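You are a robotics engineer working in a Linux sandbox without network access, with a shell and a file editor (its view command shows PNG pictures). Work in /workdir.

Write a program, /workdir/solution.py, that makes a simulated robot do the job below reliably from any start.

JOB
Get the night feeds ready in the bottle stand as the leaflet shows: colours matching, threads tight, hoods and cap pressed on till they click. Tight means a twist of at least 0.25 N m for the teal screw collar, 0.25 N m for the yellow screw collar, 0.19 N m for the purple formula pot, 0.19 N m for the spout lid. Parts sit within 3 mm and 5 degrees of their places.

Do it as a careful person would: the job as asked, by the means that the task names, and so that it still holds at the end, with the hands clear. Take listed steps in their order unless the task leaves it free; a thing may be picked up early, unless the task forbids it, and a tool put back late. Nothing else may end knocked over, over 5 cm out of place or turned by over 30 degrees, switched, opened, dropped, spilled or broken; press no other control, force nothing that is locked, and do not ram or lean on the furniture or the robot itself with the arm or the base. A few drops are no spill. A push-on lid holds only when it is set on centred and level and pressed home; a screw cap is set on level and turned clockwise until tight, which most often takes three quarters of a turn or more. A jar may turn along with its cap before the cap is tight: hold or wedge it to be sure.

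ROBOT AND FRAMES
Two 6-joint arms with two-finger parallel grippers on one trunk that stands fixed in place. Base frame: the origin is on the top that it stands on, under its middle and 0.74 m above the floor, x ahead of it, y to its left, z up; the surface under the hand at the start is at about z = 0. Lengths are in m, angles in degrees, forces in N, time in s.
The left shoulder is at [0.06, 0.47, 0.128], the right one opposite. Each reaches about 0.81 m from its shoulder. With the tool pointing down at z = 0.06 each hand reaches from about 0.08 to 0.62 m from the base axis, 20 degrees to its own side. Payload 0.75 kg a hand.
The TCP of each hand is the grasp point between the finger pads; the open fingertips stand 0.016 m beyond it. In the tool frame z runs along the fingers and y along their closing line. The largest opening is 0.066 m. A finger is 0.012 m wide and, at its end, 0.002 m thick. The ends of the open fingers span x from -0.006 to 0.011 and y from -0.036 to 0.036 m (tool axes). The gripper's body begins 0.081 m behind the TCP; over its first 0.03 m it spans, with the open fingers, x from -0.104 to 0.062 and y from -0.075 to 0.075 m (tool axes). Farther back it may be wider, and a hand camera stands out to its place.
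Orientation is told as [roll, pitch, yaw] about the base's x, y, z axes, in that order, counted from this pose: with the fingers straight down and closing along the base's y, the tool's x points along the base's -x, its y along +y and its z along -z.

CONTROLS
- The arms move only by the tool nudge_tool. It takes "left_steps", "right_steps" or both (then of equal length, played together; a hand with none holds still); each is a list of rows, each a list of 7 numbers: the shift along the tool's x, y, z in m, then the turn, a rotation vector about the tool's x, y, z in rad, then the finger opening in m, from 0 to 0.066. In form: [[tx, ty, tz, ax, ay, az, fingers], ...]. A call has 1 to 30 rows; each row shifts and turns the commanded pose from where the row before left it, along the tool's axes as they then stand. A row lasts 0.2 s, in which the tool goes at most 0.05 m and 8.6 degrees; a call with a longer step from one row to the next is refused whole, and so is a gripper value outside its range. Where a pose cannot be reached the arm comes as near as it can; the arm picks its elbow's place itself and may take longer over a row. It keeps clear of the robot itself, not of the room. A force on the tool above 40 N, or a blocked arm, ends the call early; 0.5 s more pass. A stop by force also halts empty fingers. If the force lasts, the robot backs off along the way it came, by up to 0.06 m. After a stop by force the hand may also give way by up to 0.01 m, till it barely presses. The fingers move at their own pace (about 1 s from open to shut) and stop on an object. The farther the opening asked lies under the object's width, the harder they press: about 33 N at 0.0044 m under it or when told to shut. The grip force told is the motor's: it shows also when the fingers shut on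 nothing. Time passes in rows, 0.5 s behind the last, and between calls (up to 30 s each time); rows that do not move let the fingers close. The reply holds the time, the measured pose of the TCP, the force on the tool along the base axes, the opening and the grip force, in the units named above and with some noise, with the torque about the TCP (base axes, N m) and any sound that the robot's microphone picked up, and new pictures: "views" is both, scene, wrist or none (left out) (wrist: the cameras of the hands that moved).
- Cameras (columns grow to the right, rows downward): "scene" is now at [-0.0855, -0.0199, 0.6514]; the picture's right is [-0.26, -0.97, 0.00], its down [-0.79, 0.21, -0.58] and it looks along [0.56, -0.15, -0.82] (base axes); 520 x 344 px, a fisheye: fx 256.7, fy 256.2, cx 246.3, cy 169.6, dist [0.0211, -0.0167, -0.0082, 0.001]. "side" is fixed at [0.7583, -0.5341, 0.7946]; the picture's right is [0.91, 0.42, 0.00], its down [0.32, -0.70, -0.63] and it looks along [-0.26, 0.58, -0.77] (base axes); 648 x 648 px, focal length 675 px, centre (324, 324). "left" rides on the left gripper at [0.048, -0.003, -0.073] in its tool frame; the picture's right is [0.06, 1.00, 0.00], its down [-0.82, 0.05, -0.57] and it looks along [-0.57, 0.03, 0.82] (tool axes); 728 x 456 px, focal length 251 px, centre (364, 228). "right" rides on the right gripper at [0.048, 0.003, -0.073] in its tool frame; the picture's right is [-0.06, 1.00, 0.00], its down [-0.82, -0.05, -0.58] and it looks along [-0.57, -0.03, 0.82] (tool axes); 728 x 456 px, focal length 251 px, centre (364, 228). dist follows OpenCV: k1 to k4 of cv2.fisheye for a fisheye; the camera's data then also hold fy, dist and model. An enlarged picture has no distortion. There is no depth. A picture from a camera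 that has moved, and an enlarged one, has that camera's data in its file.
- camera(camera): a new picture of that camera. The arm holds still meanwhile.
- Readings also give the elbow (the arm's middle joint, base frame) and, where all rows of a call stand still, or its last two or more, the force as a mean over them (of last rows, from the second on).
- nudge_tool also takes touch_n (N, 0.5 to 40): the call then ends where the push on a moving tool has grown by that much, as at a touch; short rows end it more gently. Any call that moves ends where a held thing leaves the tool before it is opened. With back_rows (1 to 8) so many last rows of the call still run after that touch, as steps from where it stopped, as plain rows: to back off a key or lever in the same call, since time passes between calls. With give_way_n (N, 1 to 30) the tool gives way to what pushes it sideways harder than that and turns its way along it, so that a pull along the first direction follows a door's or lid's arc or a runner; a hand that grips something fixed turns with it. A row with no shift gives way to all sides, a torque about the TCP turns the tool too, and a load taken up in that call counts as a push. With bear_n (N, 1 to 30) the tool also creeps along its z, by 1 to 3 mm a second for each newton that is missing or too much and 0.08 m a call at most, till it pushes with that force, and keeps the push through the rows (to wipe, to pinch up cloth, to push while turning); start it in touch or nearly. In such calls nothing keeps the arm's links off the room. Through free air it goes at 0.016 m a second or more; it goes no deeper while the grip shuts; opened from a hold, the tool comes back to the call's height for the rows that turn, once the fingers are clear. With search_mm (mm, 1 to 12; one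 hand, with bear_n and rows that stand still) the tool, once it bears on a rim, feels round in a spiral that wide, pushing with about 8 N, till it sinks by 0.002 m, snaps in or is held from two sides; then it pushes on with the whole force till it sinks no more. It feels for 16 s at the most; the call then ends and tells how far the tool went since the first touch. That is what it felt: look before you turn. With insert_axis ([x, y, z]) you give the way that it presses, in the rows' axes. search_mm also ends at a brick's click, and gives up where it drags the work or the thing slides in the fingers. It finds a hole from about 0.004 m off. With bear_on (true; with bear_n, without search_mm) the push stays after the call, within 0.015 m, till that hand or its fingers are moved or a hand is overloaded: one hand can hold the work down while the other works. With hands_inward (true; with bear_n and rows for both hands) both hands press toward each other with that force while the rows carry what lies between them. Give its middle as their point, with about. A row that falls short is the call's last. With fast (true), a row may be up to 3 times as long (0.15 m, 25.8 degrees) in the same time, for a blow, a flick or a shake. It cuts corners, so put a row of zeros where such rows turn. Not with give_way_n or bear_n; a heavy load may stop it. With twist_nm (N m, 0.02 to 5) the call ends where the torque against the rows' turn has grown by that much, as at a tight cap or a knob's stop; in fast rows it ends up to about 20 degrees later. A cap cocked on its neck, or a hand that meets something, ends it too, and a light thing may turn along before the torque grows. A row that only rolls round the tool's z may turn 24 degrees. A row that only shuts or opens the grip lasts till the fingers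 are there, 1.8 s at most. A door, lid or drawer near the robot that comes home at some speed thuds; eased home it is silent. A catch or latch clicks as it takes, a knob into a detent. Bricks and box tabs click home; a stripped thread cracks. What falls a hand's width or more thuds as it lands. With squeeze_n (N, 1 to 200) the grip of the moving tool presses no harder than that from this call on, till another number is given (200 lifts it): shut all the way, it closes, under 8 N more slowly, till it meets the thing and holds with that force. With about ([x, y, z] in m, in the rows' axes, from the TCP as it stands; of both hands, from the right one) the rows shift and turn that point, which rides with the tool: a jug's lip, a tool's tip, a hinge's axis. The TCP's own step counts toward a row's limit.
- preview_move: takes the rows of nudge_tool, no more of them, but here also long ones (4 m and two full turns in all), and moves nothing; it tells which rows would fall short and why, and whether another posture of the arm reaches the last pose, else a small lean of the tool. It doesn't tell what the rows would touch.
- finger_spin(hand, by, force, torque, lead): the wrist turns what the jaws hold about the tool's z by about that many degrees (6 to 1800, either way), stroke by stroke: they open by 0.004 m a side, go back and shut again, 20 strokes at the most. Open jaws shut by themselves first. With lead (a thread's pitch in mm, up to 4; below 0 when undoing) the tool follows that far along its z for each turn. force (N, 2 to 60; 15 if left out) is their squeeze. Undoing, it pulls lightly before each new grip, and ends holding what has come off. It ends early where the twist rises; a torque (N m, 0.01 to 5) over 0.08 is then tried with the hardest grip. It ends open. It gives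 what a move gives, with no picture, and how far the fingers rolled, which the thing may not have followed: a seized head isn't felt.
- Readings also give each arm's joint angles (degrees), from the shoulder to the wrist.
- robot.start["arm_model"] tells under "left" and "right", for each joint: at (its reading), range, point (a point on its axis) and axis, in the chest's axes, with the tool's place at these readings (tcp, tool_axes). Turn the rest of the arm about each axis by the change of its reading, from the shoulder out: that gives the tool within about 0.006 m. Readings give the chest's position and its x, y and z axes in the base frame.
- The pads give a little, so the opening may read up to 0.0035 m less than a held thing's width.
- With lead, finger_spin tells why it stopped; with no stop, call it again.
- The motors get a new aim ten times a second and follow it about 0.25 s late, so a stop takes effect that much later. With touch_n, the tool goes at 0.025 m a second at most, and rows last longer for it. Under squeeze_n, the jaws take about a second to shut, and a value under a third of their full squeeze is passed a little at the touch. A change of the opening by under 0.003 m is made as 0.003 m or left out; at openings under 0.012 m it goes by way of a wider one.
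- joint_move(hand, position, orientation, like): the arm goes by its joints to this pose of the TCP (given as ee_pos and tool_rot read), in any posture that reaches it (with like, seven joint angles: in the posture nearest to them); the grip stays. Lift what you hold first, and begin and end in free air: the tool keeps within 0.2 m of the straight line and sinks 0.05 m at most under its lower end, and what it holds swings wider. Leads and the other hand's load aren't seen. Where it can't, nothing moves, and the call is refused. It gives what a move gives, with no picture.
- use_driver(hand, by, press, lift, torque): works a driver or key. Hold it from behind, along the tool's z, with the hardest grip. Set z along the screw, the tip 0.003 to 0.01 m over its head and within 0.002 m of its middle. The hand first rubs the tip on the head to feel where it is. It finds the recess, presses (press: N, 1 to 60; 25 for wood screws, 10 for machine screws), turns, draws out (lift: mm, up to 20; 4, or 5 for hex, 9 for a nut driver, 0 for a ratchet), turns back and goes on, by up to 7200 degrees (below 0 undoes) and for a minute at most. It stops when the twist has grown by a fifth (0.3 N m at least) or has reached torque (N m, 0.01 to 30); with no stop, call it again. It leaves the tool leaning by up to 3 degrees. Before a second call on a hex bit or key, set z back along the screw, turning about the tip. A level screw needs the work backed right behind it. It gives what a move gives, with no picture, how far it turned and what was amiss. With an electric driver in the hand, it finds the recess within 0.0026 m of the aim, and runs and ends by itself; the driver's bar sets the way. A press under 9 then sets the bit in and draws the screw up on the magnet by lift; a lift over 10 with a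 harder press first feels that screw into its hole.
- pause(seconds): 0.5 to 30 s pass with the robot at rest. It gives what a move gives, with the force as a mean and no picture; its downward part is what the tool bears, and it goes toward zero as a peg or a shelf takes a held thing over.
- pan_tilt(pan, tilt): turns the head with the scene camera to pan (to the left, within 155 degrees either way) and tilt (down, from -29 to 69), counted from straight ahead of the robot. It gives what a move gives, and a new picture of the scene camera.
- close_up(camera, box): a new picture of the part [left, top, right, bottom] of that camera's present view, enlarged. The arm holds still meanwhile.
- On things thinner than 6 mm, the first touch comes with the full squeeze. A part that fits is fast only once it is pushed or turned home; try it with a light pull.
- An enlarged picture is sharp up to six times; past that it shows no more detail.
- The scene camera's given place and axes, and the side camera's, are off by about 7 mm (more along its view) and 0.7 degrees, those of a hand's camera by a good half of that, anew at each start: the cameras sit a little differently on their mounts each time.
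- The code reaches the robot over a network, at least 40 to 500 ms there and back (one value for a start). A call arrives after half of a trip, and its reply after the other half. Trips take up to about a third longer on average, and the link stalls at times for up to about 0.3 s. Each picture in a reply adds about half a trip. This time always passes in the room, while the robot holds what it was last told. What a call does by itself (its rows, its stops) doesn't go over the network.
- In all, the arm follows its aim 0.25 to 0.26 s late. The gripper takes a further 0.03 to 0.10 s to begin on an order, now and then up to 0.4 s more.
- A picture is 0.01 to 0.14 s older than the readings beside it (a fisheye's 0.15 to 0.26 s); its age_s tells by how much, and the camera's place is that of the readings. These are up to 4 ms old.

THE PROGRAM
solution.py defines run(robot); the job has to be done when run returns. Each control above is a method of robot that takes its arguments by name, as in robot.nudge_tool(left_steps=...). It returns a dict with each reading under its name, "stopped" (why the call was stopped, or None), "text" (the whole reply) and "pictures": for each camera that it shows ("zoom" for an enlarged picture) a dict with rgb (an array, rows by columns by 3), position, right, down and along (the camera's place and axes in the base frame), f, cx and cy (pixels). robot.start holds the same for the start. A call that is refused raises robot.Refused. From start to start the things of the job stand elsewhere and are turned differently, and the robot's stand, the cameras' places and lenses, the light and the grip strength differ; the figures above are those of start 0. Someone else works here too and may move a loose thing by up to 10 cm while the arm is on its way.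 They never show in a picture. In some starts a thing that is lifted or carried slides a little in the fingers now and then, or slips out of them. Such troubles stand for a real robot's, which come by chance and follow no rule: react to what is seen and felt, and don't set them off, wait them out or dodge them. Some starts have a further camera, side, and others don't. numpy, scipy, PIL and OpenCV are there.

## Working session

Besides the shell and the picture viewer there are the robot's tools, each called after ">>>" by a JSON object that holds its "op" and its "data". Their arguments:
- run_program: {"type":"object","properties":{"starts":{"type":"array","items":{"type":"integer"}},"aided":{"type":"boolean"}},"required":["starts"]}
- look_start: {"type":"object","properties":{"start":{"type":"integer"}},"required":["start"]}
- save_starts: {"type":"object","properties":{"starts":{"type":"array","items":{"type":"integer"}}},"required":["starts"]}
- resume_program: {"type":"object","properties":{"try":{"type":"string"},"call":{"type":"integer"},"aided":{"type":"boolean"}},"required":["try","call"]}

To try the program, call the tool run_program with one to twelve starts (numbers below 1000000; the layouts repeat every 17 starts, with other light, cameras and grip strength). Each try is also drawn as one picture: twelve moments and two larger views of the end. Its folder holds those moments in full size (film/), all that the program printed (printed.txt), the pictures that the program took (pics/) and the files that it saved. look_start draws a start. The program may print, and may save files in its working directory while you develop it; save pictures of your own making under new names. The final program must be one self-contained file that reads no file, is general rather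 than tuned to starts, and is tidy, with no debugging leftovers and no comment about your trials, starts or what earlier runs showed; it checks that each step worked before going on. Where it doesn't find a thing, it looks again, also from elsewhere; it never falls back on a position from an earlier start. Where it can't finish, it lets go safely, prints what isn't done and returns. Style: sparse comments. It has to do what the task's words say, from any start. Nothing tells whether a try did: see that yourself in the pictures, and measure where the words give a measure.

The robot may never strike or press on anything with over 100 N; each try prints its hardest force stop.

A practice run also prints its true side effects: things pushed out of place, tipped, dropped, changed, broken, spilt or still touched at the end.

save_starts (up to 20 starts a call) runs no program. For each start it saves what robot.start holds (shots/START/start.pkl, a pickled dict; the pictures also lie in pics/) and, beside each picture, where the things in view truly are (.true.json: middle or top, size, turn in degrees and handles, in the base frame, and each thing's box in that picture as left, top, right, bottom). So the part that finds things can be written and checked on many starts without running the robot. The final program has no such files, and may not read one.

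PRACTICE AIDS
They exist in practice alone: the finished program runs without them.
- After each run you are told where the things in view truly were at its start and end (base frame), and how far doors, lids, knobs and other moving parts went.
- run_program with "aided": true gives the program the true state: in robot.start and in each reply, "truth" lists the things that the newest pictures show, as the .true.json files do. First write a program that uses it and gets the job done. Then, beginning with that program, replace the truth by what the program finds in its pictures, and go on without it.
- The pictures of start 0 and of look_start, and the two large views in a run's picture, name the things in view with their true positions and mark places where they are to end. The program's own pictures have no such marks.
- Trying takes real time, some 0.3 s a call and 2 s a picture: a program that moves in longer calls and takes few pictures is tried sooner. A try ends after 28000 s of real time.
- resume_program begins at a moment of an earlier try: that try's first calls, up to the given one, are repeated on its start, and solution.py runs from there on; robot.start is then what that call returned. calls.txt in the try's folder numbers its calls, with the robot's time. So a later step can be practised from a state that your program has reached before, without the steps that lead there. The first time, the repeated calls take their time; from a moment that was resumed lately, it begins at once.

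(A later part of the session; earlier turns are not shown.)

```bash
cd /workdir && ls && wc -l src/* && ls dev | head -100 && cat dev/build.sh
```

```text
dev
pics
runs
shots
solution.py
src
src_ctx7
start0
   167 src/a_geometry.py
   138 src/b_shapes.py
   269 src/c_vision.py
   399 src/d_world.py
   298 src/e_arm.py
   201 src/f_plan.py
   452 src/g_hands.py
   140 src/h_job.py
  2064 total
build.sh
cal0.pkl
chain.py
chain_vent.pkl
col.py
d1.txt
d2.txt
dr.npy
dr.py
dry.py
e1.py
e2.py
e3.py
e3m.py
e4m.py
e5m.py
ecommon.py
ed.py
fing.py
fing2.py
fit0.py
geom.py
hm.py
ih.py
j.py
j1.py
j2.py
j3.py
j4.py
kin.py
lf.py
logs.py
m.png
m.py
m2.png
mc.py
mont.py
n.sh
n.txt
o0.png
o1.png
o10.png
o11.png
o12.png
o13.png
o14.png
o15.png
o2.png
o3.png
o4.png
o5.png
o6.png
o7.png
o8.png
o9.png
ob.py
ob1.pkl
ob2.pkl
ob_an.py
overview.py
pair.py
pair2.py
pair3.py
pegs.py
pk.py
pk2.py
pk3.py
plot.py
q2.py
ramp.py
rec.py
refine.py
ring.py
rp.py
rp2.py
rp3.py
selfc.py
shapes0.py
side0.png
side1.png
sol.py
solrec.py
st.py
stop.py
sum.sh
t.py
t1.py
t2.py
tmp1.py
tmp2.py
tq.py
v.py
why.py
why2.py
x.py
x1.py
x2.py
x3.py
x4.py
x5.py
#!/bin/bash
# build.sh final | [RESUME="run label"] build.sh extra1.py extra2.py ...
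cd /workdir; if [ "$1" = final ]; then cat src/[a-z]_*.py > solution.py; else (cat src/[a-z]_*.py dev/rec.py; for f in "$@"; do cat dev/$f; done) > solution.py; fi
if [ -n "$RESUME" ]; then python - $RESUME <<'P'
import sys,pickle,base64
l=sys.argv[2]
st=(int(l)-1,pickle.load(open(f'runs/{sys.argv[1]}/est.pkl','rb'))[int(l)]) if l.isdigit() else pickle.load(open(f'runs/{sys.argv[1]}/states.pkl','rb'))[l]
open('solution.py','a').write(f"\nSTATE={base64.b64encode(pickle.dumps(st))!r}\n"); print('resume at call',st[0])
P
fi
cat src/[a-z]_*.py > dev/sol.py; cat src/[a-z]_*.py dev/rec.py > dev/solrec.py; python -m py_compile solution.py && rm -rf __pycache__ && wc -l solution.py
```

```bash
cd /workdir && cat src/a_geometry.py src/b_shapes.py
```

```text
"""Assembles the night feed set in the bottle stand, in the order of the leaflet."""
import itertools
import math
from contextlib import suppress

import cv2
import numpy as np
from scipy.sparse.csgraph import dijkstra
from scipy.spatial.distance import cdist
from scipy.spatial.transform import Rotation

# ---------------------------------------------------------------- geometry

MM = 0.001
DEG = math.pi / 180
UP = np.array([0.0, 0.0, 1.0])
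R_DOWN = np.diag([-1.0, 1.0, -1.0])


def norm(v):
    return np.linalg.norm(v, axis=-1)


def unit(v):
    return v / np.maximum(norm(v), 1e-12)[..., None]


def rot(v):
    v = np.array(v, float)
    return Rotation.from_rotvec(v.reshape(-1, 3)).as_matrix().reshape(v.shape + (3,))


def rot_about(axis, angle):
    angle = np.asarray(angle, float)
    i, j = (axis + 1) % 3, (axis + 2) % 3
    R = np.zeros(angle.shape + (3, 3))
    R[..., axis, axis] = 1
    R[..., i, i] = R[..., j, j] = np.cos(angle)
    R[..., j, i] = np.sin(angle)
    R[..., i, j] = -R[..., j, i]
    return R


def pose(R=np.eye(3), p=(0, 0, 0)):
    p = np.asarray(p, float)
    T = np.zeros(np.broadcast_shapes(R.shape[:-2], p.shape[:-1]) + (4, 4))
    T[..., :3, :3], T[..., :3, 3], T[..., 3, 3] = R, p, 1
    return T


def inv(T):
    R = np.swapaxes(T[..., :3, :3], -1, -2)
    return pose(R, -(R @ T[..., :3, 3:])[..., 0])


def apply(T, points):
    return points @ np.swapaxes(T[..., :3, :3], -1, -2) + T[..., None, :3, 3]


def moved(T, shift):
    return pose(T[..., :3, :3], T[..., :3, 3] + shift)


def motion(x):
    """The pose for a shift and a rotation vector; offset() is its inverse."""
    return pose(rot(x[..., 3:]), x[..., :3])


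def offset(T):
    turn = Rotation.from_matrix(T[..., :3, :3].reshape(-1, 3, 3)).as_rotvec()
    return np.concatenate([T[..., :3, 3], turn.reshape(T.shape[:-2] + (3,))], -1)


def align(a, b):
    """The least rotation that takes direction a to direction b."""
    v = np.cross(a, b)
    axis = unit(v) if norm(v) > 1e-9 else np.array([1.0, 0.0, 0.0])
    return rot(axis * math.atan2(norm(v), a @ b))


def blend(A, B, shares):
    shares = np.asarray(shares, float)[..., None]
    return pose(A[:3, :3] @ rot(shares * offset(inv(A) @ B)[3:]), A[:3, 3] + shares * (B - A)[:3, 3])


def spun(T, angle):
    return T @ pose(rot_about(2, angle))


def spun_like(T, other):
    """The pose T, turned about its own z to lie as near to the other as it can."""
    return pose(align(other[:3, 2], T[:3, 2]) @ other[:3, :3], T[:3, 3])


def along(T, distance):
    return moved(T, distance * T[..., :3, 2])


def tilt_of(T):
    return np.arccos(np.clip(T[..., 2, 2], -1, 1))


def lean(azimuth, tilt):
    """Tool axes with the fingers tilted from straight down toward the azimuth, camera below."""
    return rot_about(2, azimuth) @ rot_about(1, -np.asarray(tilt)) @ R_DOWN


# ---------------------------------------------------------------- kinematics

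UPPER_ARM, FOREARM, HAND, ELBOW_BEND = 0.30585, 0.30, 0.1997, math.atan2(0.05955, 0.3)
JOINT_LOW = DEG * np.array([-120, -90, 24, -115, 12, -168])
JOINT_HIGH = DEG * np.array([120, 66, 165, 115, 120, 168])
MIRROR = {"left": np.array([-1, 1, 1, -1, 1, -1]), "right": np.ones(6)}


def chain(q):
    """Elbow, wrist, the six joint axes and the tool pose, from the shoulder."""
    frames = [rot_about(2, q[..., 0])]
    for j, axis in enumerate((1, 1, 2, 1, 2), 1):
        frames.append(frames[-1] @ rot_about(axis, q[..., j]))
    elbow = frames[1] @ (UPPER_ARM * np.array([math.sin(ELBOW_BEND), 0, math.cos(ELBOW_BEND)]))
    wrist = elbow + FOREARM * frames[2][..., 2]
    axes = np.stack([F[..., axis] for F, axis in zip(frames, (2, 1, 1, 2, 1, 2))], -2)
    return elbow, wrist, axes, pose(frames[5], wrist + HAND * frames[5][..., 2])


def fk(q):
    return chain(q)[3]


def ik(T):
    """Joint angles with the elbow up; a pose out of reach gets a straight elbow."""
    x, y, z = np.moveaxis(T[..., :3, 3] - HAND * T[..., :3, 2], -1, 0)
    cosine = (x * x + y * y + z * z - UPPER_ARM ** 2 - FOREARM ** 2) / (2 * UPPER_ARM * FOREARM)
    fold = np.arccos(np.clip(cosine, -1, 1))
    q0 = np.arctan2(y, x)
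    rise = np.arctan2(FOREARM * np.sin(fold), UPPER_ARM + FOREARM * np.cos(fold))
    q1 = np.arctan2(np.hypot(x, y), z) - rise - ELBOW_BEND
    q2 = fold + ELBOW_BEND
    M = rot_about(1, -q1 - q2) @ rot_about(2, -q0) @ T[..., :3, :3]
    return np.stack([q0, q1, q2, np.arctan2(M[..., 1, 2], M[..., 0, 2]), tilt_of(M),
                     np.arctan2(M[..., 2, 1], -M[..., 2, 0])], -1)


def leeway(q):
    return np.minimum(q - JOINT_LOW, JOINT_HIGH - q).min(-1)


def mileage(path):
    """Distance gone at each point of a path of joint angles, with turns counted as well."""
    shifts = norm(np.diff(fk(path)[:, :3, 3], axis=0))
    return np.r_[0, np.cumsum(np.maximum(shifts, 0.2 * np.abs(np.diff(path, axis=0)).max(1)))]


def jacobian(q):
    elbow, wrist, axes, T = chain(q)
    pivots = np.array([np.zeros(3), np.zeros(3), elbow, wrist, wrist, wrist])
    return np.vstack([np.cross(axes, T[:3, 3] - pivots).T, axes.T])


def droop(q):
    """How far gravity turns each soft joint past its aim."""
    elbow, wrist, axes, T = chain(q)
    out = np.stack([np.cos(q[..., 0]), np.sin(q[..., 0]), 0 * q[..., 0]], -1)
    re, rw, rt = [(p * out).sum(-1) for p in (elbow, wrist, T[..., :3, 3])]
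    roll, pitch = [(axes[..., j, :] * np.cross(UP, T[..., :3, 3] - wrist)).sum(-1) for j in (3, 4)]
    return DEG * np.stack([0 * re, re + 1.25 * rw + 0.75 * rt, 1.45 * (rt - re), 2 * roll, 1.4 * pitch, 0 * re], -1)
# ---------------------------------------------------------------- the parts

class Shape:
    """A solid of revolution. Its rows (radius mm, height mm, flags) run outward along the foot,
    up the outside and in over the top. 'e' marks a visible crease, 'v' an edge too vague to
    go by; 'x' gives the following strip another colour than the part's."""

    def __init__(self, rows):
        self.points = MM * np.array([row[:2] for row in rows], float)
        flags = [row[2] if len(row) > 2 else "" for row in rows]
        self.crease = np.array(["e" in f for f in flags])
        self.vague = np.array(["v" in f for f in flags])
        self.own = np.array(["x" not in f for f in flags[:-1]])
        step = np.diff(self.points, axis=0)
        self.length = norm(step)
        self.normal = np.c_[step[:, 1], -step[:, 0]] / self.length[:, None]
        self.radius, self.height = self.points.max(0)
        self.middle = UP * self.height / 2
        self.bound = math.hypot(self.radius, self.height / 2)
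        outer = self.normal[:, 0] > 1e-3
        low, high = self.points[:-1][outer], self.points[1:][outer]
        self.drums = np.c_[np.maximum(low[:, 0], high[:, 0]), low[:, 1], high[:, 1]]
        levels = np.r_[0.0, np.linspace(0, self.height, 2 + int(self.height / 0.02)),
                       self.drums[self.drums[:, 0].argmax(), 1]]
        radii = [self.radius_at(z) for z in levels]
        radii[0] /= 2
        a = np.arange(10) * math.pi / 5
        self.skin = np.vstack([np.c_[r * np.cos(a), r * np.sin(a), z + 0 * a]
                               for r, z in zip(radii, levels)])

    def radius_at(self, z):
        r, low, high = self.drums.T
        return r[(low - MM <= z) & (z <= high + MM)].max(initial=0)

    def distance(self, points):
        """Signed distance of points (own frame) from the filled solid."""
        r, z = norm(points[:, :2])[:, None], points[:, 2:]
        radius, low, high = self.drums.T
        dr, dz = r - radius, np.maximum(low - z, z - high)
        outside = np.hypot(np.maximum(dr, 0), np.maximum(dz, 0))
        return (outside + np.minimum(np.maximum(dr, dz), 0)).min(1)

    def cast(self, eye, rays):
        """Depth and strip of the nearest hit of each ray (own frame)."""
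        p, (nr, nz) = self.points[:-1], self.normal.T
        k = nr * p[:, 0] + nz * (p[:, 1] - eye[2])
        dx, dy, dz = rays[:, 0:1], rays[:, 1:2], rays[:, 2:3]
        a = nr ** 2 * (dx * dx + dy * dy) - (nz * dz) ** 2
        b = nr ** 2 * (dx * eye[0] + dy * eye[1]) + k * nz * dz
        c = nr ** 2 * (eye[:2] @ eye[:2]) - k ** 2
        with np.errstate(all="ignore"):
            root = np.where(np.abs(nr) < 1e-6, 0.0, np.sqrt(b * b - a * c))
            t = np.stack([(-b - root) / a, (-b + root) / a])
            x, y, z = eye[0] + t * dx, eye[1] + t * dy, eye[2] + t * dz - p[:, 1]
            r = np.hypot(x, y)
            run, off = z * nr - (r - p[:, 0]) * nz, z * nz + (r - p[:, 0]) * nr
            hit = ((t > 0) & (run >= 0) & (run <= self.length) & (np.abs(off) < 1e-6)
                   & (nr * (x * dx + y * dy) + nz * dz * r < 0))
        t = np.where(hit, t, np.inf).min(0)
        return t.min(1), t.argmin(1)

    def edges(self, eye, step):
        """Points and tangents of the outline and the creases as seen from the eye (own frame)."""
        p, n = self.points, self.normal
        rho, phi = max(norm(eye[:2]), 1e-6), math.atan2(eye[1], eye[0])
        facing = n[:, 1] * (eye[2] - p[:-1, 1]) - n[:, 0] * p[:-1, 0]
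        points, tangents = [], []
        for i, (r, z) in enumerate(p):
            before, after = max(i - 1, 0), min(i, len(n) - 1)
            if r < 1e-4 or self.vague[i] or not (self.own[before] or self.own[after]):
                continue
            count = max(12, int(2 * math.pi * r / step))
            a = (np.arange(count) + 0.5) * 2 * math.pi / count
            f0, f1 = [n[k, 0] * rho * np.cos(a) + facing[k] for k in (before, after)]
            convex = n[before, 0] * n[after, 1] - n[before, 1] * n[after, 0] > -1e-9
            keep = (f0 * f1 < 0) & convex
            if self.crease[i] or self.own[before] != self.own[after]:
                keep |= (f0 > 0) & (f1 > 0)
            a = a[keep] + phi
            points.append(np.c_[r * np.cos(a), r * np.sin(a), z + 0 * a])
            tangents.append(np.c_[-np.sin(a), np.cos(a), 0 * a])
        for i in np.nonzero((n[:, 0] > 1e-3) & self.own)[0]:
            cosine, count = -facing[i] / (n[i, 0] * rho), int(self.length[i] / step + 0.6)
            if abs(cosine) >= 1 or count == 0:
                continue
            r, z = (p[i] + (np.arange(count)[:, None] + 0.5) / count * (p[i + 1] - p[i])).T
            for a in (phi + math.acos(cosine), phi - math.acos(cosine)):
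                c, s = math.cos(a), math.sin(a)
                points.append(np.c_[r * c, r * s, z])
                tangents.append(np.tile([-n[i, 1] * c, -n[i, 1] * s, n[i, 0]], (count, 1)))
        return np.vstack(points), np.vstack(tangents)


SHAPES = {kind: Shape(rows) for kind, rows in {
    "ring": [(28, 0), (31.9, 0), (31.9, 19.6), (28.9, 19.6), (27.7, 18.4, "e"), (27.7, 0.1, "x"),
             (0, 0.1)],
    "peg": [(0, 0), (8, 0), (8, 35, "e"), (4.5, 35, "x"), (4.5, 1, "x"), (0, 1)],
    "bottle": [(0, 0, "x"), (24, 0, "x"), (27, 3, "x"), (27, 23.1), (27, 31.2, "x"), (27, 64.3),
               (27, 73.3, "x"), (27, 76, "x"), (25, 81, "x"), (20, 86, "x"), (20, 100, "x"),
               (18, 100, "x"), (18, 86, "x"), (0, 3)],
    "vent": [(0, 0), (2, 0), (3.8, 4), (3.8, 62), (14, 62), (16.5, 66), (16.5, 68.5), (21, 68.5),
             (21, 71), (11.5, 71), (11.5, 79.4), (9.9, 81), (0, 81)],
    "teat": [(12, 0), (21, 0), (21, 2.6), (15.4, 2.6), (15.4, 12.3), (13.6, 18.2), (7.4, 23.7),
             (5.1, 28.2), (5.1, 30.5), (5.8, 35.3), (3.5, 40), (0, 40)],
    "collar": [(22, 0), (27.7, 0), (27.7, 11.4), (24.4, 11.4), (24.4, 19, "e"), (16.1, 19, "e"),
               (16.1, 17)],
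    "hood": [(25, 0), (28, 0), (28, 32.4), (25.4, 45.1), (18.1, 52.3), (13, 53.5), (0, 54)],
    "base pot": [(0, 0), (27, 0), (27, 42, "e"), (24.7, 42, "e"), (24.7, 20, "xv"), (0, 27)],
    "top pot": [(0, 0, "x"), (23, 0, "x"), (23, 8, "x"), (27, 8.1), (27, 50, "e"), (24.5, 50, "e"),
                (24.5, 29, "xv"), (0, 35)],
    "lid": [(0, 0, "x"), (23, 0, "x"), (23, 8, "x"), (27, 8.1), (27, 18.2, "e"), (18.7, 24.6),
            (10.4, 31), (10.4, 38, "e"), (7.5, 38, "e"), (7.5, 28)],
    "cap": [(11, 0), (14, 0), (14, 14.4), (12.6, 16), (0, 16)],
}.items()}

# What each kind sits on, and the height of its foot over that one's (mm): where it may first
# touch, where it comes to rest, and where it is when screwed or pressed home.
SEATS = {kind: (below, touch * MM, rest * MM, home * MM) for kind, below, touch, rest, home in [
    ("bottle", "ring", 19.6, 0, 0), ("vent", "bottle", 38, 31.5, 31.5), ("teat", "vent", 81, 71, 71),
    ("collar", "bottle", 105, 94, 88), ("hood", "collar", 19, 12.3, 11.2),
    ("base pot", "ring", 19.6, 0, 0), ("top pot", "base pot", 42, 38, 34),
    ("lid", "top pot", 50, 46, 42), ("cap", "lid", 38, 30, 28)]}
PITCH, PLUG = 3 * MM, 65 * MM

# Windows of hue (middle, half width), saturation and brightness, with the trays at grey 110.
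COLOURS = {
    "teal": (181, 20, 0.33, 2, 22, 999), "yellow": (43.5, 9, 0.55, 2, 40, 999),
    "pink": (351, 18, 0.30, 0.85, 30, 999), "purple": (274, 32, 0.25, 2, 20, 999),
    "orange": (24, 8, 0.66, 2, 50, 999), "blue": (214, 16, 0.40, 2, 25, 999),
    "cream": (46, 7, 0.16, 0.47, 70, 999), "white": (0, 999, -1, 0.17, 135, 999),
    "grey": (0, 999, -1, 0.19, -99, 150), "shaded cream": (42, 14, 0.10, 0.62, 40, 999),
    "shaded white": (0, 999, -1, 0.30, 40, 999), "wood": (33, 12, 0.22, 0.7, 30, 999),
    "shaded teal": (184, 30, 0.14, 2, 2, 999), "shaded purple": (270, 45, 0.13, 2, 2, 999),
    "shaded yellow": (45, 12, 0.42, 2, 12, 999), "shaded pink": (348, 24, 0.18, 0.9, 10, 999),
    "shaded blue": (214, 28, 0.11, 2, 5, 999), "shaded orange": (22, 11, 0.5, 2, 15, 999),
}
```

```bash
cd /workdir && cat src/d_world.py
```

```text
# ---------------------------------------------------------------- where things are

TRAY_FLOOR, STAND_FLOOR = 0.004, 0.0124
SURE = 0.72
UNMATCHED = ("vent", "teat", "top pot", "lid", "cap")
WORK_AREA = np.array([[0.27, -0.56], [0.72, 0.60]])
TABLE_GRID = np.mgrid[0.3:0.5:0.005, -0.36:0.36:0.005, 0:1][..., 0].transpose(1, 2, 0)


def uncertainty(pivot, across, along, tilt):
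    """Covariance of a pose in its own frame, tilting about the pivot."""
    lever = np.eye(6)
    lever[:3, 3:] = np.cross(np.eye(3), pivot)
    return lever @ np.diag(np.array([across, across, along, tilt, tilt, 0.0]) ** 2) @ lever.T


def lying_tilt(shape):
    """The tilt at which a shape lies on its side, and how high its origin then is."""
    tilts = DEG * np.arange(60, 136)[:, None]
    r, z = shape.points.T
    sink = (r * np.sin(tilts) - z * np.cos(tilts)).max(1)
    low = np.argmin(sink + 0.5 * shape.height * np.cos(tilts[:, 0]))
    return tilts[low, 0], sink[low]


class Thing:
    """T is the pose of its foot in the frame of its holder: an arm, a thing below it, or the base.
    seen is the share of its edges that the last picture showed, score how surely it was found."""

    def __init__(self, world, kind, colour):
        self.kind, self.colour, self.shape = kind, colour, SHAPES[kind]
        self.name = f"{colour} {kind}"
        self.below, self.touch, self.rest, self.home = SEATS.get(kind, (None, 0, 0, 0))
        self.at = world.allot(np.zeros(6))
        self.T = self.holder = self.seat = None
        self.seen, self.score, self.turned, self.missed, self.fast = 0.0, 0.0, 0.0, False, False
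        world.things.append(self)

    def place(self, x):
        T = self.T @ motion(x[..., self.at])
        return self.holder.place(x) @ T if self.holder else T

    def states(self):
        return np.r_[self.at, self.holder.states()] if self.holder else self.at

    def root(self):
        return self.holder.root() if isinstance(self.holder, Thing) else self

    def gripped(self):
        return self.root().holder is not None

    def fits(self, seat):
        return seat.kind == self.below and (seat.colour == self.colour or self.kind in UNMATCHED)

    def pivot(self):
        """Where it tilts: between the fingers, or else about its middle."""
        in_hand = self.holder and self.root() is self
        return UP * apply(inv(self.T), FINGER_OUTLINE[1:2])[0] if in_hand else self.shape.middle

    def rests(self, fallen):
        """Poses that the thing may have on the table, at x = y = 0."""
        if self.kind == "ring":
            return [pose(p=UP * STAND_FLOOR)]
        poses = [pose(p=UP * TRAY_FLOOR)]
        if fallen or self.kind == "vent":
            tilt, height = lying_tilt(self.shape)
            poses += [pose(rot_about(2, a) @ rot_about(1, tilt), UP * (height + TRAY_FLOOR))
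                      for a in np.arange(24) * math.pi / 12]
        if fallen and self.kind != "bottle":
            poses.append(pose(rot_about(1, math.pi), UP * (self.shape.height + TRAY_FLOOR)))
        return poses


class World:
    """A Kalman filter over the poses of the things and the errors of the arms and cameras."""

    def __init__(self):
        self.x, self.P, self.things = np.zeros(0), np.zeros((0, 0)), []
        self.wood = np.full(TABLE_GRID.shape[:2], 0.8)

    def allot(self, sigmas, mean=0.0):
        at = len(self.x) + np.arange(len(sigmas))
        self.x, self.P = np.pad(self.x, (0, len(at))), np.pad(self.P, (0, len(at)))
        self.x[at], self.P[at, at] = mean, np.square(sigmas)
        return at

    def put(self, thing, T, spread, holder=None):
        thing.T, thing.holder, thing.missed, thing.score = T, holder, False, 1.0
        self.P[thing.at], self.P[:, thing.at] = 0, 0
        self.P[np.ix_(thing.at, thing.at)] = spread

    def loosen(self, thing, across, along, tilt):
        self.P[np.ix_(thing.at, thing.at)] += uncertainty(thing.pivot(), across, along, tilt)

    def fade(self, at, sigmas, kept):
        self.x[at] *= kept
        self.P[at] *= kept
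        self.P[:, at] *= kept
        self.P[at, at] += (1 - kept ** 2) * np.square(sigmas)

    def where(self, thing):
        return thing.place(self.x)

    def known(self):
        return [thing for thing in self.things if thing.T is not None]

    def tower(self, thing):
        """The thing and all that sits on it, with their poses in its frame."""
        return [(thing, np.eye(4))] + [(top, part.T @ T) for part in self.known() if part.holder is thing
                                       for top, T in self.tower(part)]

    def column(self, T):
        return [thing for thing in self.known() if norm((self.where(thing) - T)[:2, 3]) < 0.02]

    def sits(self, thing, seat):
        T = inv(self.where(seat)) @ self.where(thing)
        return (norm(T[:2, 3]) < 4 * MM and tilt_of(T) < 6 * DEG
                and thing.home - 3.5 * MM < T[2, 3] < thing.rest + 3.5 * MM)

    def attach(self, thing, seat):
        """From now on the thing goes where its seat goes; a jar in its ring stays free."""
        thing.seat = seat
        if seat.kind != "ring":
            x, y, z = (inv(self.where(seat)) @ self.where(thing))[:3, 3]
            T = pose(p=(x / 3, y / 3, np.clip(z, thing.home - MM, thing.rest + MM)))
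            self.put(thing, T, uncertainty(np.zeros(3), 0.5 * MM, 0.5 * MM, 0.3 * DEG), seat)

    def levelled(self, T):
        """Where a thing stands once it is left alone just over the table or a ring's floor; else None."""
        floor = STAND_FLOOR * any(other.kind == "ring" for other in self.column(T))
        if abs(T[2, 3] - floor) < 5 * MM and tilt_of(T) < 6 * DEG:
            return spun_like(pose(p=np.r_[T[:2, 3], floor]), T)
        return None

    def detach(self, thing, doubt):
        T = self.where(thing)
        if thing.kind != "vent" and (level := self.levelled(T)) is not None:
            self.put(thing, level, uncertainty(np.zeros(3), doubt, 0.4 * MM, 0.1 * DEG))
        else:
            self.put(thing, T, uncertainty(thing.shape.middle, doubt, doubt, 1.3 * DEG * doubt / MM))
        thing.seat = None

    def rock_back(self, T):
        """Jars at this place that a finger has tilted come upright again."""
        for jar in self.column(T):
            if jar.below == "ring" and not jar.holder and tilt_of(jar.T) > 1.3 * DEG:
                if (level := self.levelled(jar.T)) is not None:
                    jar.T = level
                    self.loosen(jar, MM, 0.3 * MM, 0.3 * DEG)

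    def relative(self, picture, thing):
        """The thing's pose in the camera frame and its derivative by the state."""
        at = np.union1d(np.r_[picture.camera.at, picture.camera.swell], thing.states())
        x = np.tile(self.x, (len(at) + 1, 1))
        x[1 + np.arange(len(at)), at] += 1e-6
        A = inv(picture.view(x)) @ thing.place(x)
        middle = A[:, :3, :3] @ thing.shape.middle + A[:, :3, 3]
        pixels = picture.f * thing.shape.radius / norm(middle[0])
        A = moved(A, -middle * x[:, picture.camera.swell] / pixels)
        G = np.zeros((6, len(self.x)))
        G[:, at] = offset(inv(A[0]) @ A[1:]).T / 1e-6
        return A[0], G

    def bodies(self, picture, but=()):
        view = inv(picture.view(self.x))
        bodies = [(thing, view @ self.where(thing)) for thing in self.known() if thing not in but]
        return [(thing, A) for thing, A in bodies if in_view(picture, thing.shape, A)]

    @staticmethod
    def fit_error(picture, thing, A):
        """What a fit to edges gets wrong however many edges it has. A gripped teat is squashed."""
        shape, squashed = thing.shape, thing.kind == "teat" and thing.gripped() and thing.root() is thing
        sight = shape.middle - inv(A)[:3, 3]
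        across = (0.8 if squashed else 0.2) * MM + 0.25 * norm(sight) / picture.f
        spread = uncertainty(shape.middle, across, across, 0.4 * DEG + across / shape.bound)
        spread[:3, :3] += np.outer(sight, sight) * (0.003 + 0.7 * across / shape.radius) ** 2
        return spread

    def correct(self, picture, sightings, x0, P0):
        for _ in range(3):
            info, pull = np.zeros_like(P0), np.zeros_like(x0)
            for thing, sighting in sightings:
                A, G = self.relative(picture, thing)
                soften = np.linalg.inv(np.eye(6) + sighting.H @ self.fit_error(picture, thing, A))
                error = G @ (self.x - x0) - offset(inv(sighting.A) @ A)
                info += G.T @ soften @ sighting.H @ G
                pull += G.T @ soften @ (sighting.g + sighting.H @ error)
            P = np.linalg.solve(np.eye(len(x0)) + P0 @ info, P0)
            self.x, self.P = x0 + P @ pull, (P + P.T) / 2

    def observe(self, picture, but=()):
        """Fits the things in view, the plainest first, and corrects the state by them."""
        def plainness(body):
            thing, A = body
            faint = thing.colour in ("grey", "cream", "white") or thing.gripped()
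            return faint, norm(A[:3, 3]) / thing.shape.radius / picture.inside(picture.project(A[:3, 3])).clip(0.3)

        for thing in self.things:
            thing.seen = 0.0
        x0, P0, sightings = self.x.copy(), self.P.copy(), []
        for thing, A in sorted(self.bodies(picture, but), key=plainness):
            if thing.shape.radius * picture.f / norm(A[:3, 3]) < 9:
                continue
            A, G = self.relative(picture, thing)
            spread = G @ self.P @ G.T + self.fit_error(picture, thing, A)
            others = self.bodies(picture, but=[thing])
            for slack, needed in ((0.7, 0.45), (4.0, 0.58)):
                rocks = thing.kind not in ("ring", "peg")
                loose = uncertainty(thing.pivot(), slack * MM, rocks * slack * MM / 2, rocks * 1.5 * slack * DEG)
                sighting = Sighting(picture, thing, A, spread + loose, others)
                if slack > 1 and not thing.gripped():
                    needed += max(tilt_of(picture.view(self.x) @ sighting.A) - tilt_of(self.where(thing)), 0)
                    needed += max(35 - sighting.edges, 0) / 60
                if sighting.edges < 15 or sighting.support > needed:
                    break
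            thing.sighting = sighting
            if sighting.edges < 15 or sighting.support <= needed:
                glare = thing.kind == "bottle" and abs(unit(inv(A)[:3, 3] - thing.shape.middle)[2]) > 0.8
                thing.missed |= sighting.edges > 40 and sighting.support < 0.3 and not glare
                continue
            shift = offset(inv(A) @ sighting.A)
            if shift @ np.linalg.solve(np.eye(6) + sighting.H @ spread, sighting.H @ shift) > 25:
                root = thing.root()
                if any(other.root() is root for other, _ in sightings):
                    continue
                P0[np.ix_(root.at, root.at)] += 2 * loose
            thing.seen, sure = sighting.support, sighting.support * (sighting.edges > 25)
            thing.missed &= sure < 0.6
            thing.root().missed &= sure < 0.72
            sightings.append((thing, sighting))
            self.correct(picture, sightings, x0, P0)
        for thing in self.known():
            thing.T = thing.T @ motion(self.x[thing.at])
            self.x[thing.at] = 0

    def on_table(self, picture, thing, rest, pixel, level=0.5):
        """The resting pose, slid so that the axis at this share of the height shows at the pixel."""
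        C = picture.view(self.x)
        ray = C[:3, :3] @ picture.rays(pixel)
        point = rest[:3, 2] * level * thing.shape.height + rest[:3, 3]
        return moved(rest, C[:3, 3] + ray * (point[2] - C[2, 3]) / min(ray[2], -1e-3) - point)

    def blobs(self, picture, thing, like, least, most):
        """Pixels of the patches of a mask that lie in the work area, off the stand, and have a fitting area."""
        _, _, sizes, centres = cv2.connectedComponentsWithStats((like > 0.5).astype(np.uint8))
        eye = picture.view(self.x)[:3, 3]
        stand = [self.where(ring)[:3, 3] for ring in self.known() if ring.kind == "ring" != thing.kind]
        for size, centre in zip(sizes[1:, cv2.CC_STAT_AREA], centres[1:]):
            spot = self.on_table(picture, thing, pose(), centre)[:3, 3]
            area = size * (norm(spot - eye) / picture.f / MM) ** 2
            if (least < area < most and np.all((spot[:2] > WORK_AREA[0]) & (spot[:2] < WORK_AREA[1]))
                    and all(norm(spot - ring) > 0.065 for ring in stand)):
                yield centre

    def floor_under(self, picture, T, radius):
        """The height of the top around a thing, or None where tray and table both show."""
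        a = np.arange(32) * math.pi / 16
        around = np.c_[T[:2, 3] + (radius + 8 * MM) * np.c_[np.cos(a), np.sin(a)], 0 * a]
        uv = picture.project(apply(inv(picture.view(self.x)), around))
        grey, wood = [picture.sample(picture.likeness(c), uv).sum() for c in ("grey", "wood")]
        return TRAY_FLOOR if grey > 2.5 * wood + 4 else 0.0 if wood > 4 * grey + 4 else None

    def map_table(self, picture):
        """Notes where a picture shows the bare wooden table, and where it does not."""
        points = apply(inv(picture.view(self.x)), TABLE_GRID.reshape(-1, 3))
        uv = picture.project(points)
        shown = picture.inside(uv) & (nearest_hits(picture.rays(uv), self.bodies(picture))[1] < 0)
        self.wood.flat[shown] = picture.sample(picture.likeness("wood"), uv[shown, None])[:, 0]

    def bare(self, points):
        cells = np.rint((points - TABLE_GRID[0, 0])[..., :2] / 0.005).astype(int)
        return self.wood[cells[..., 0], cells[..., 1]]

    def unexplained(self, picture, like, others):
        uv = np.argwhere(like > 0.1)[:, ::-1]
        _, who, _ = nearest_hits(picture.rays(uv.astype(float)), others)
        taken = picture.covered.copy()
        taken[uv[who >= 0, 1], uv[who >= 0, 0]] = 1
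        return like * (1 - cv2.dilate(taken, np.ones((3, 3))))

    def on_top(self, picture, thing, others, fallen):
        """Poses on the table or a tray that fit the picture's patches of the thing's colour."""
        view, shape = inv(picture.view(self.x)), thing.shape
        like = self.unexplained(picture, picture.likeness(thing.colour), others)
        for centre in self.blobs(picture, thing, like, 80, 12000):
            tried = []
            for rest in thing.rests(fallen):
                A = view @ self.on_table(picture, thing, rest, centre)
                if in_view(picture, shape, A):
                    score, shift = match_colour(picture, thing, A, others, 0.7 * shape.bound)
                    tried.append((score, rest, centre + shift))
            for score, rest, pixel in tried[:1] + sorted(tried[1:], key=lambda t: -t[0])[:3]:
                T = self.on_table(picture, thing, rest, pixel)
                if tilt_of(T) > 20 * DEG:
                    likely = 1.0 if thing.kind == "vent" else 0.9
                    yield likely * score, T, uncertainty(shape.middle, 3 * MM, 3 * MM, 7 * DEG)
                    continue
                floor = STAND_FLOOR if thing.kind == "ring" else self.floor_under(picture, T, shape.radius)
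                T = self.on_table(picture, thing, pose(p=UP * (2 * MM if floor is None else floor)), pixel)
                up, tilt = (2, 2) if floor is None or thing.kind == "vent" else (0.3, 0.1)
                yield score, T, uncertainty(shape.middle, 5 * MM, up * MM, tilt * DEG)

    def near_seats(self, picture, thing, others, fallen):
        """Poses of a thing that has gone astray: as before, or level or askew on a seat."""
        view, shape, poses = inv(picture.view(self.x)), thing.shape, [self.where(thing)]
        for seat in filter(thing.fits, self.known()):
            T = along(self.where(seat), thing.rest)
            poses += [T] + [along(T, 0.15 * shape.radius + shape.height / 2)
                            @ along(pose(rot(tilt * DEG * rot_about(2, a)[0])), -shape.height / 2)
                            for tilt, count in ((15, 6), (38, 10), (62, 14)) if fallen
                            for a in np.arange(count) * math.tau / count]
        spread, tried = uncertainty(shape.middle, 3 * MM, 2 * MM, 2 * DEG) * (1 + 5 * fallen), []
        for T in poses:
            if in_view(picture, shape, view @ T):
                score, shift = match_colour(picture, thing, view @ T, others, 0.6 * shape.bound if fallen else 5 * MM)
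                pixel = picture.project(apply(view @ T, shape.middle[None]))[0] + shift
                tried.append((1.1 * score, self.on_table(picture, thing, T, pixel) if fallen else T, spread))
        return sorted(tried, key=lambda t: -t[0])[:10]

    def candidates(self, picture, thing, fallen):
        """Score, pose and covariance for each place where a picture may show the thing."""
        C, others = picture.view(self.x), self.bodies(picture, but=[part for part, _ in self.tower(thing)])
        for source in (self.on_top,) if thing.T is None else (self.on_top, self.near_seats):
            for score, T, spread in source(picture, thing, others, fallen):
                if score > 0.3:
                    sighting = Sighting(picture, thing, inv(C) @ T, spread, others)
                    whole = picture.inside(picture.project(apply(sighting.A, thing.shape.skin))).mean()
                    yield math.sqrt(score * sighting.support) * whole, C @ sighting.A, spread

    def astray(self):
        return [thing for thing in self.things if thing.kind != "peg" and not thing.fast
                and (thing.score < SURE or thing.missed)]

    def search(self, pictures, fallen, needed):
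        """Places the things gone astray that the pictures show, the surest first.
        A doubtful find stays astray, but gives way only to a surer one."""
        wanted, found = self.astray(), {}
        while wanted:
            for thing in wanted:
                if thing not in found:
                    found[thing] = max([c for p in pictures for c in self.candidates(p, thing, fallen)
                                        if thing.missed or c[0] > thing.score],
                                       key=lambda c: c[0], default=(0, pose(), None))
            thing = max(wanted, key=lambda t: found[t][0])
            score, T, spread = found[thing]
            if score < needed:
                break
            change = inv(T) @ self.where(thing) if thing.T is not None else None
            if change is not None and norm(change[:3, 3]) < 4 * MM and tilt_of(change) < 5 * DEG:
                self.loosen(thing, MM, MM, DEG)
            else:
                self.put(thing, T, spread + uncertainty(thing.shape.middle, 0.01, 0, 0))
                thing.seat = None
            thing.score, thing.missed = score, False
            wanted.remove(thing)
            found = {other: best for other, best in found.items() if other.colour != thing.colour
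                     and other.T is None and norm(best[1][:3, 3] - T[:3, 3]) > 0.12}

    def find(self, pictures):
        """Brings the whole state up to date with the pictures, and notes what sits on what."""
        for picture in pictures:
            self.observe(picture, but=self.astray())
        for fallen, needed in ((False, SURE), (True, 0.5)):
            before = self.astray()
            self.search(pictures, fallen, needed)
            for picture in pictures if self.astray() != before else []:
                self.observe(picture, but=self.astray())
        self.search_pegs(pictures)
        for picture in pictures:
            self.observe(picture)
        for thing in self.known():
            if thing.holder is None and not thing.missed:
                thing.seat = None
                for seat in filter(thing.fits, self.known()):
                    if self.sits(thing, seat):
                        self.attach(thing, seat)

    def search_pegs(self, pictures):
        """Pegs show by their dark bores, or by a vent that stands in them."""
        for peg in [thing for thing in self.things if thing.kind == "peg" and (thing.T is None or thing.missed)]:
            spread, rest = uncertainty(peg.shape.middle, 2 * MM, 0.3 * MM, 0.3 * DEG), pose(p=UP * TRAY_FLOOR)
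            found = [(1.0, moved(rest, self.where(vent)[:3, 3] * [1, 1, 0])) for vent in self.known()
                     if vent.kind == "vent" and vent.seat is None and tilt_of(self.where(vent)) < 15 * DEG]
            for picture in pictures:
                C, others, value = picture.view(self.x), self.bodies(picture), picture.hsv[..., 2]
                size = int(13 * MM * picture.f / norm(C[:3, 3] - [0.58, -0.2, 0.04])) | 1
                dip = cv2.morphologyEx(value, cv2.MORPH_BLACKHAT, np.ones((size, size)))
                bores = self.unexplained(picture, 1.0 * (dip > 40) * (value < 55), others)
                for centre in self.blobs(picture, peg, bores, 12, 110):
                    A = inv(C) @ self.on_table(picture, peg, rest, centre, 1.0)
                    sighting = Sighting(picture, peg, A, spread, others)
                    found.append((sighting.support, C @ sighting.A))
            taken = [self.where(other)[:3, 3] for other in self.known() if other.kind == "peg" and not other.missed]
            found = [(s, T) for s, T in found if s > 0.55 and all(0.06 < norm(T[:3, 3] - p) < 0.1 for p in taken)]
            if found:
                _, T = max(found, key=lambda c: c[0])
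                self.put(peg, T, spread + uncertainty(peg.shape.middle, 0.01, 0, 0))
```

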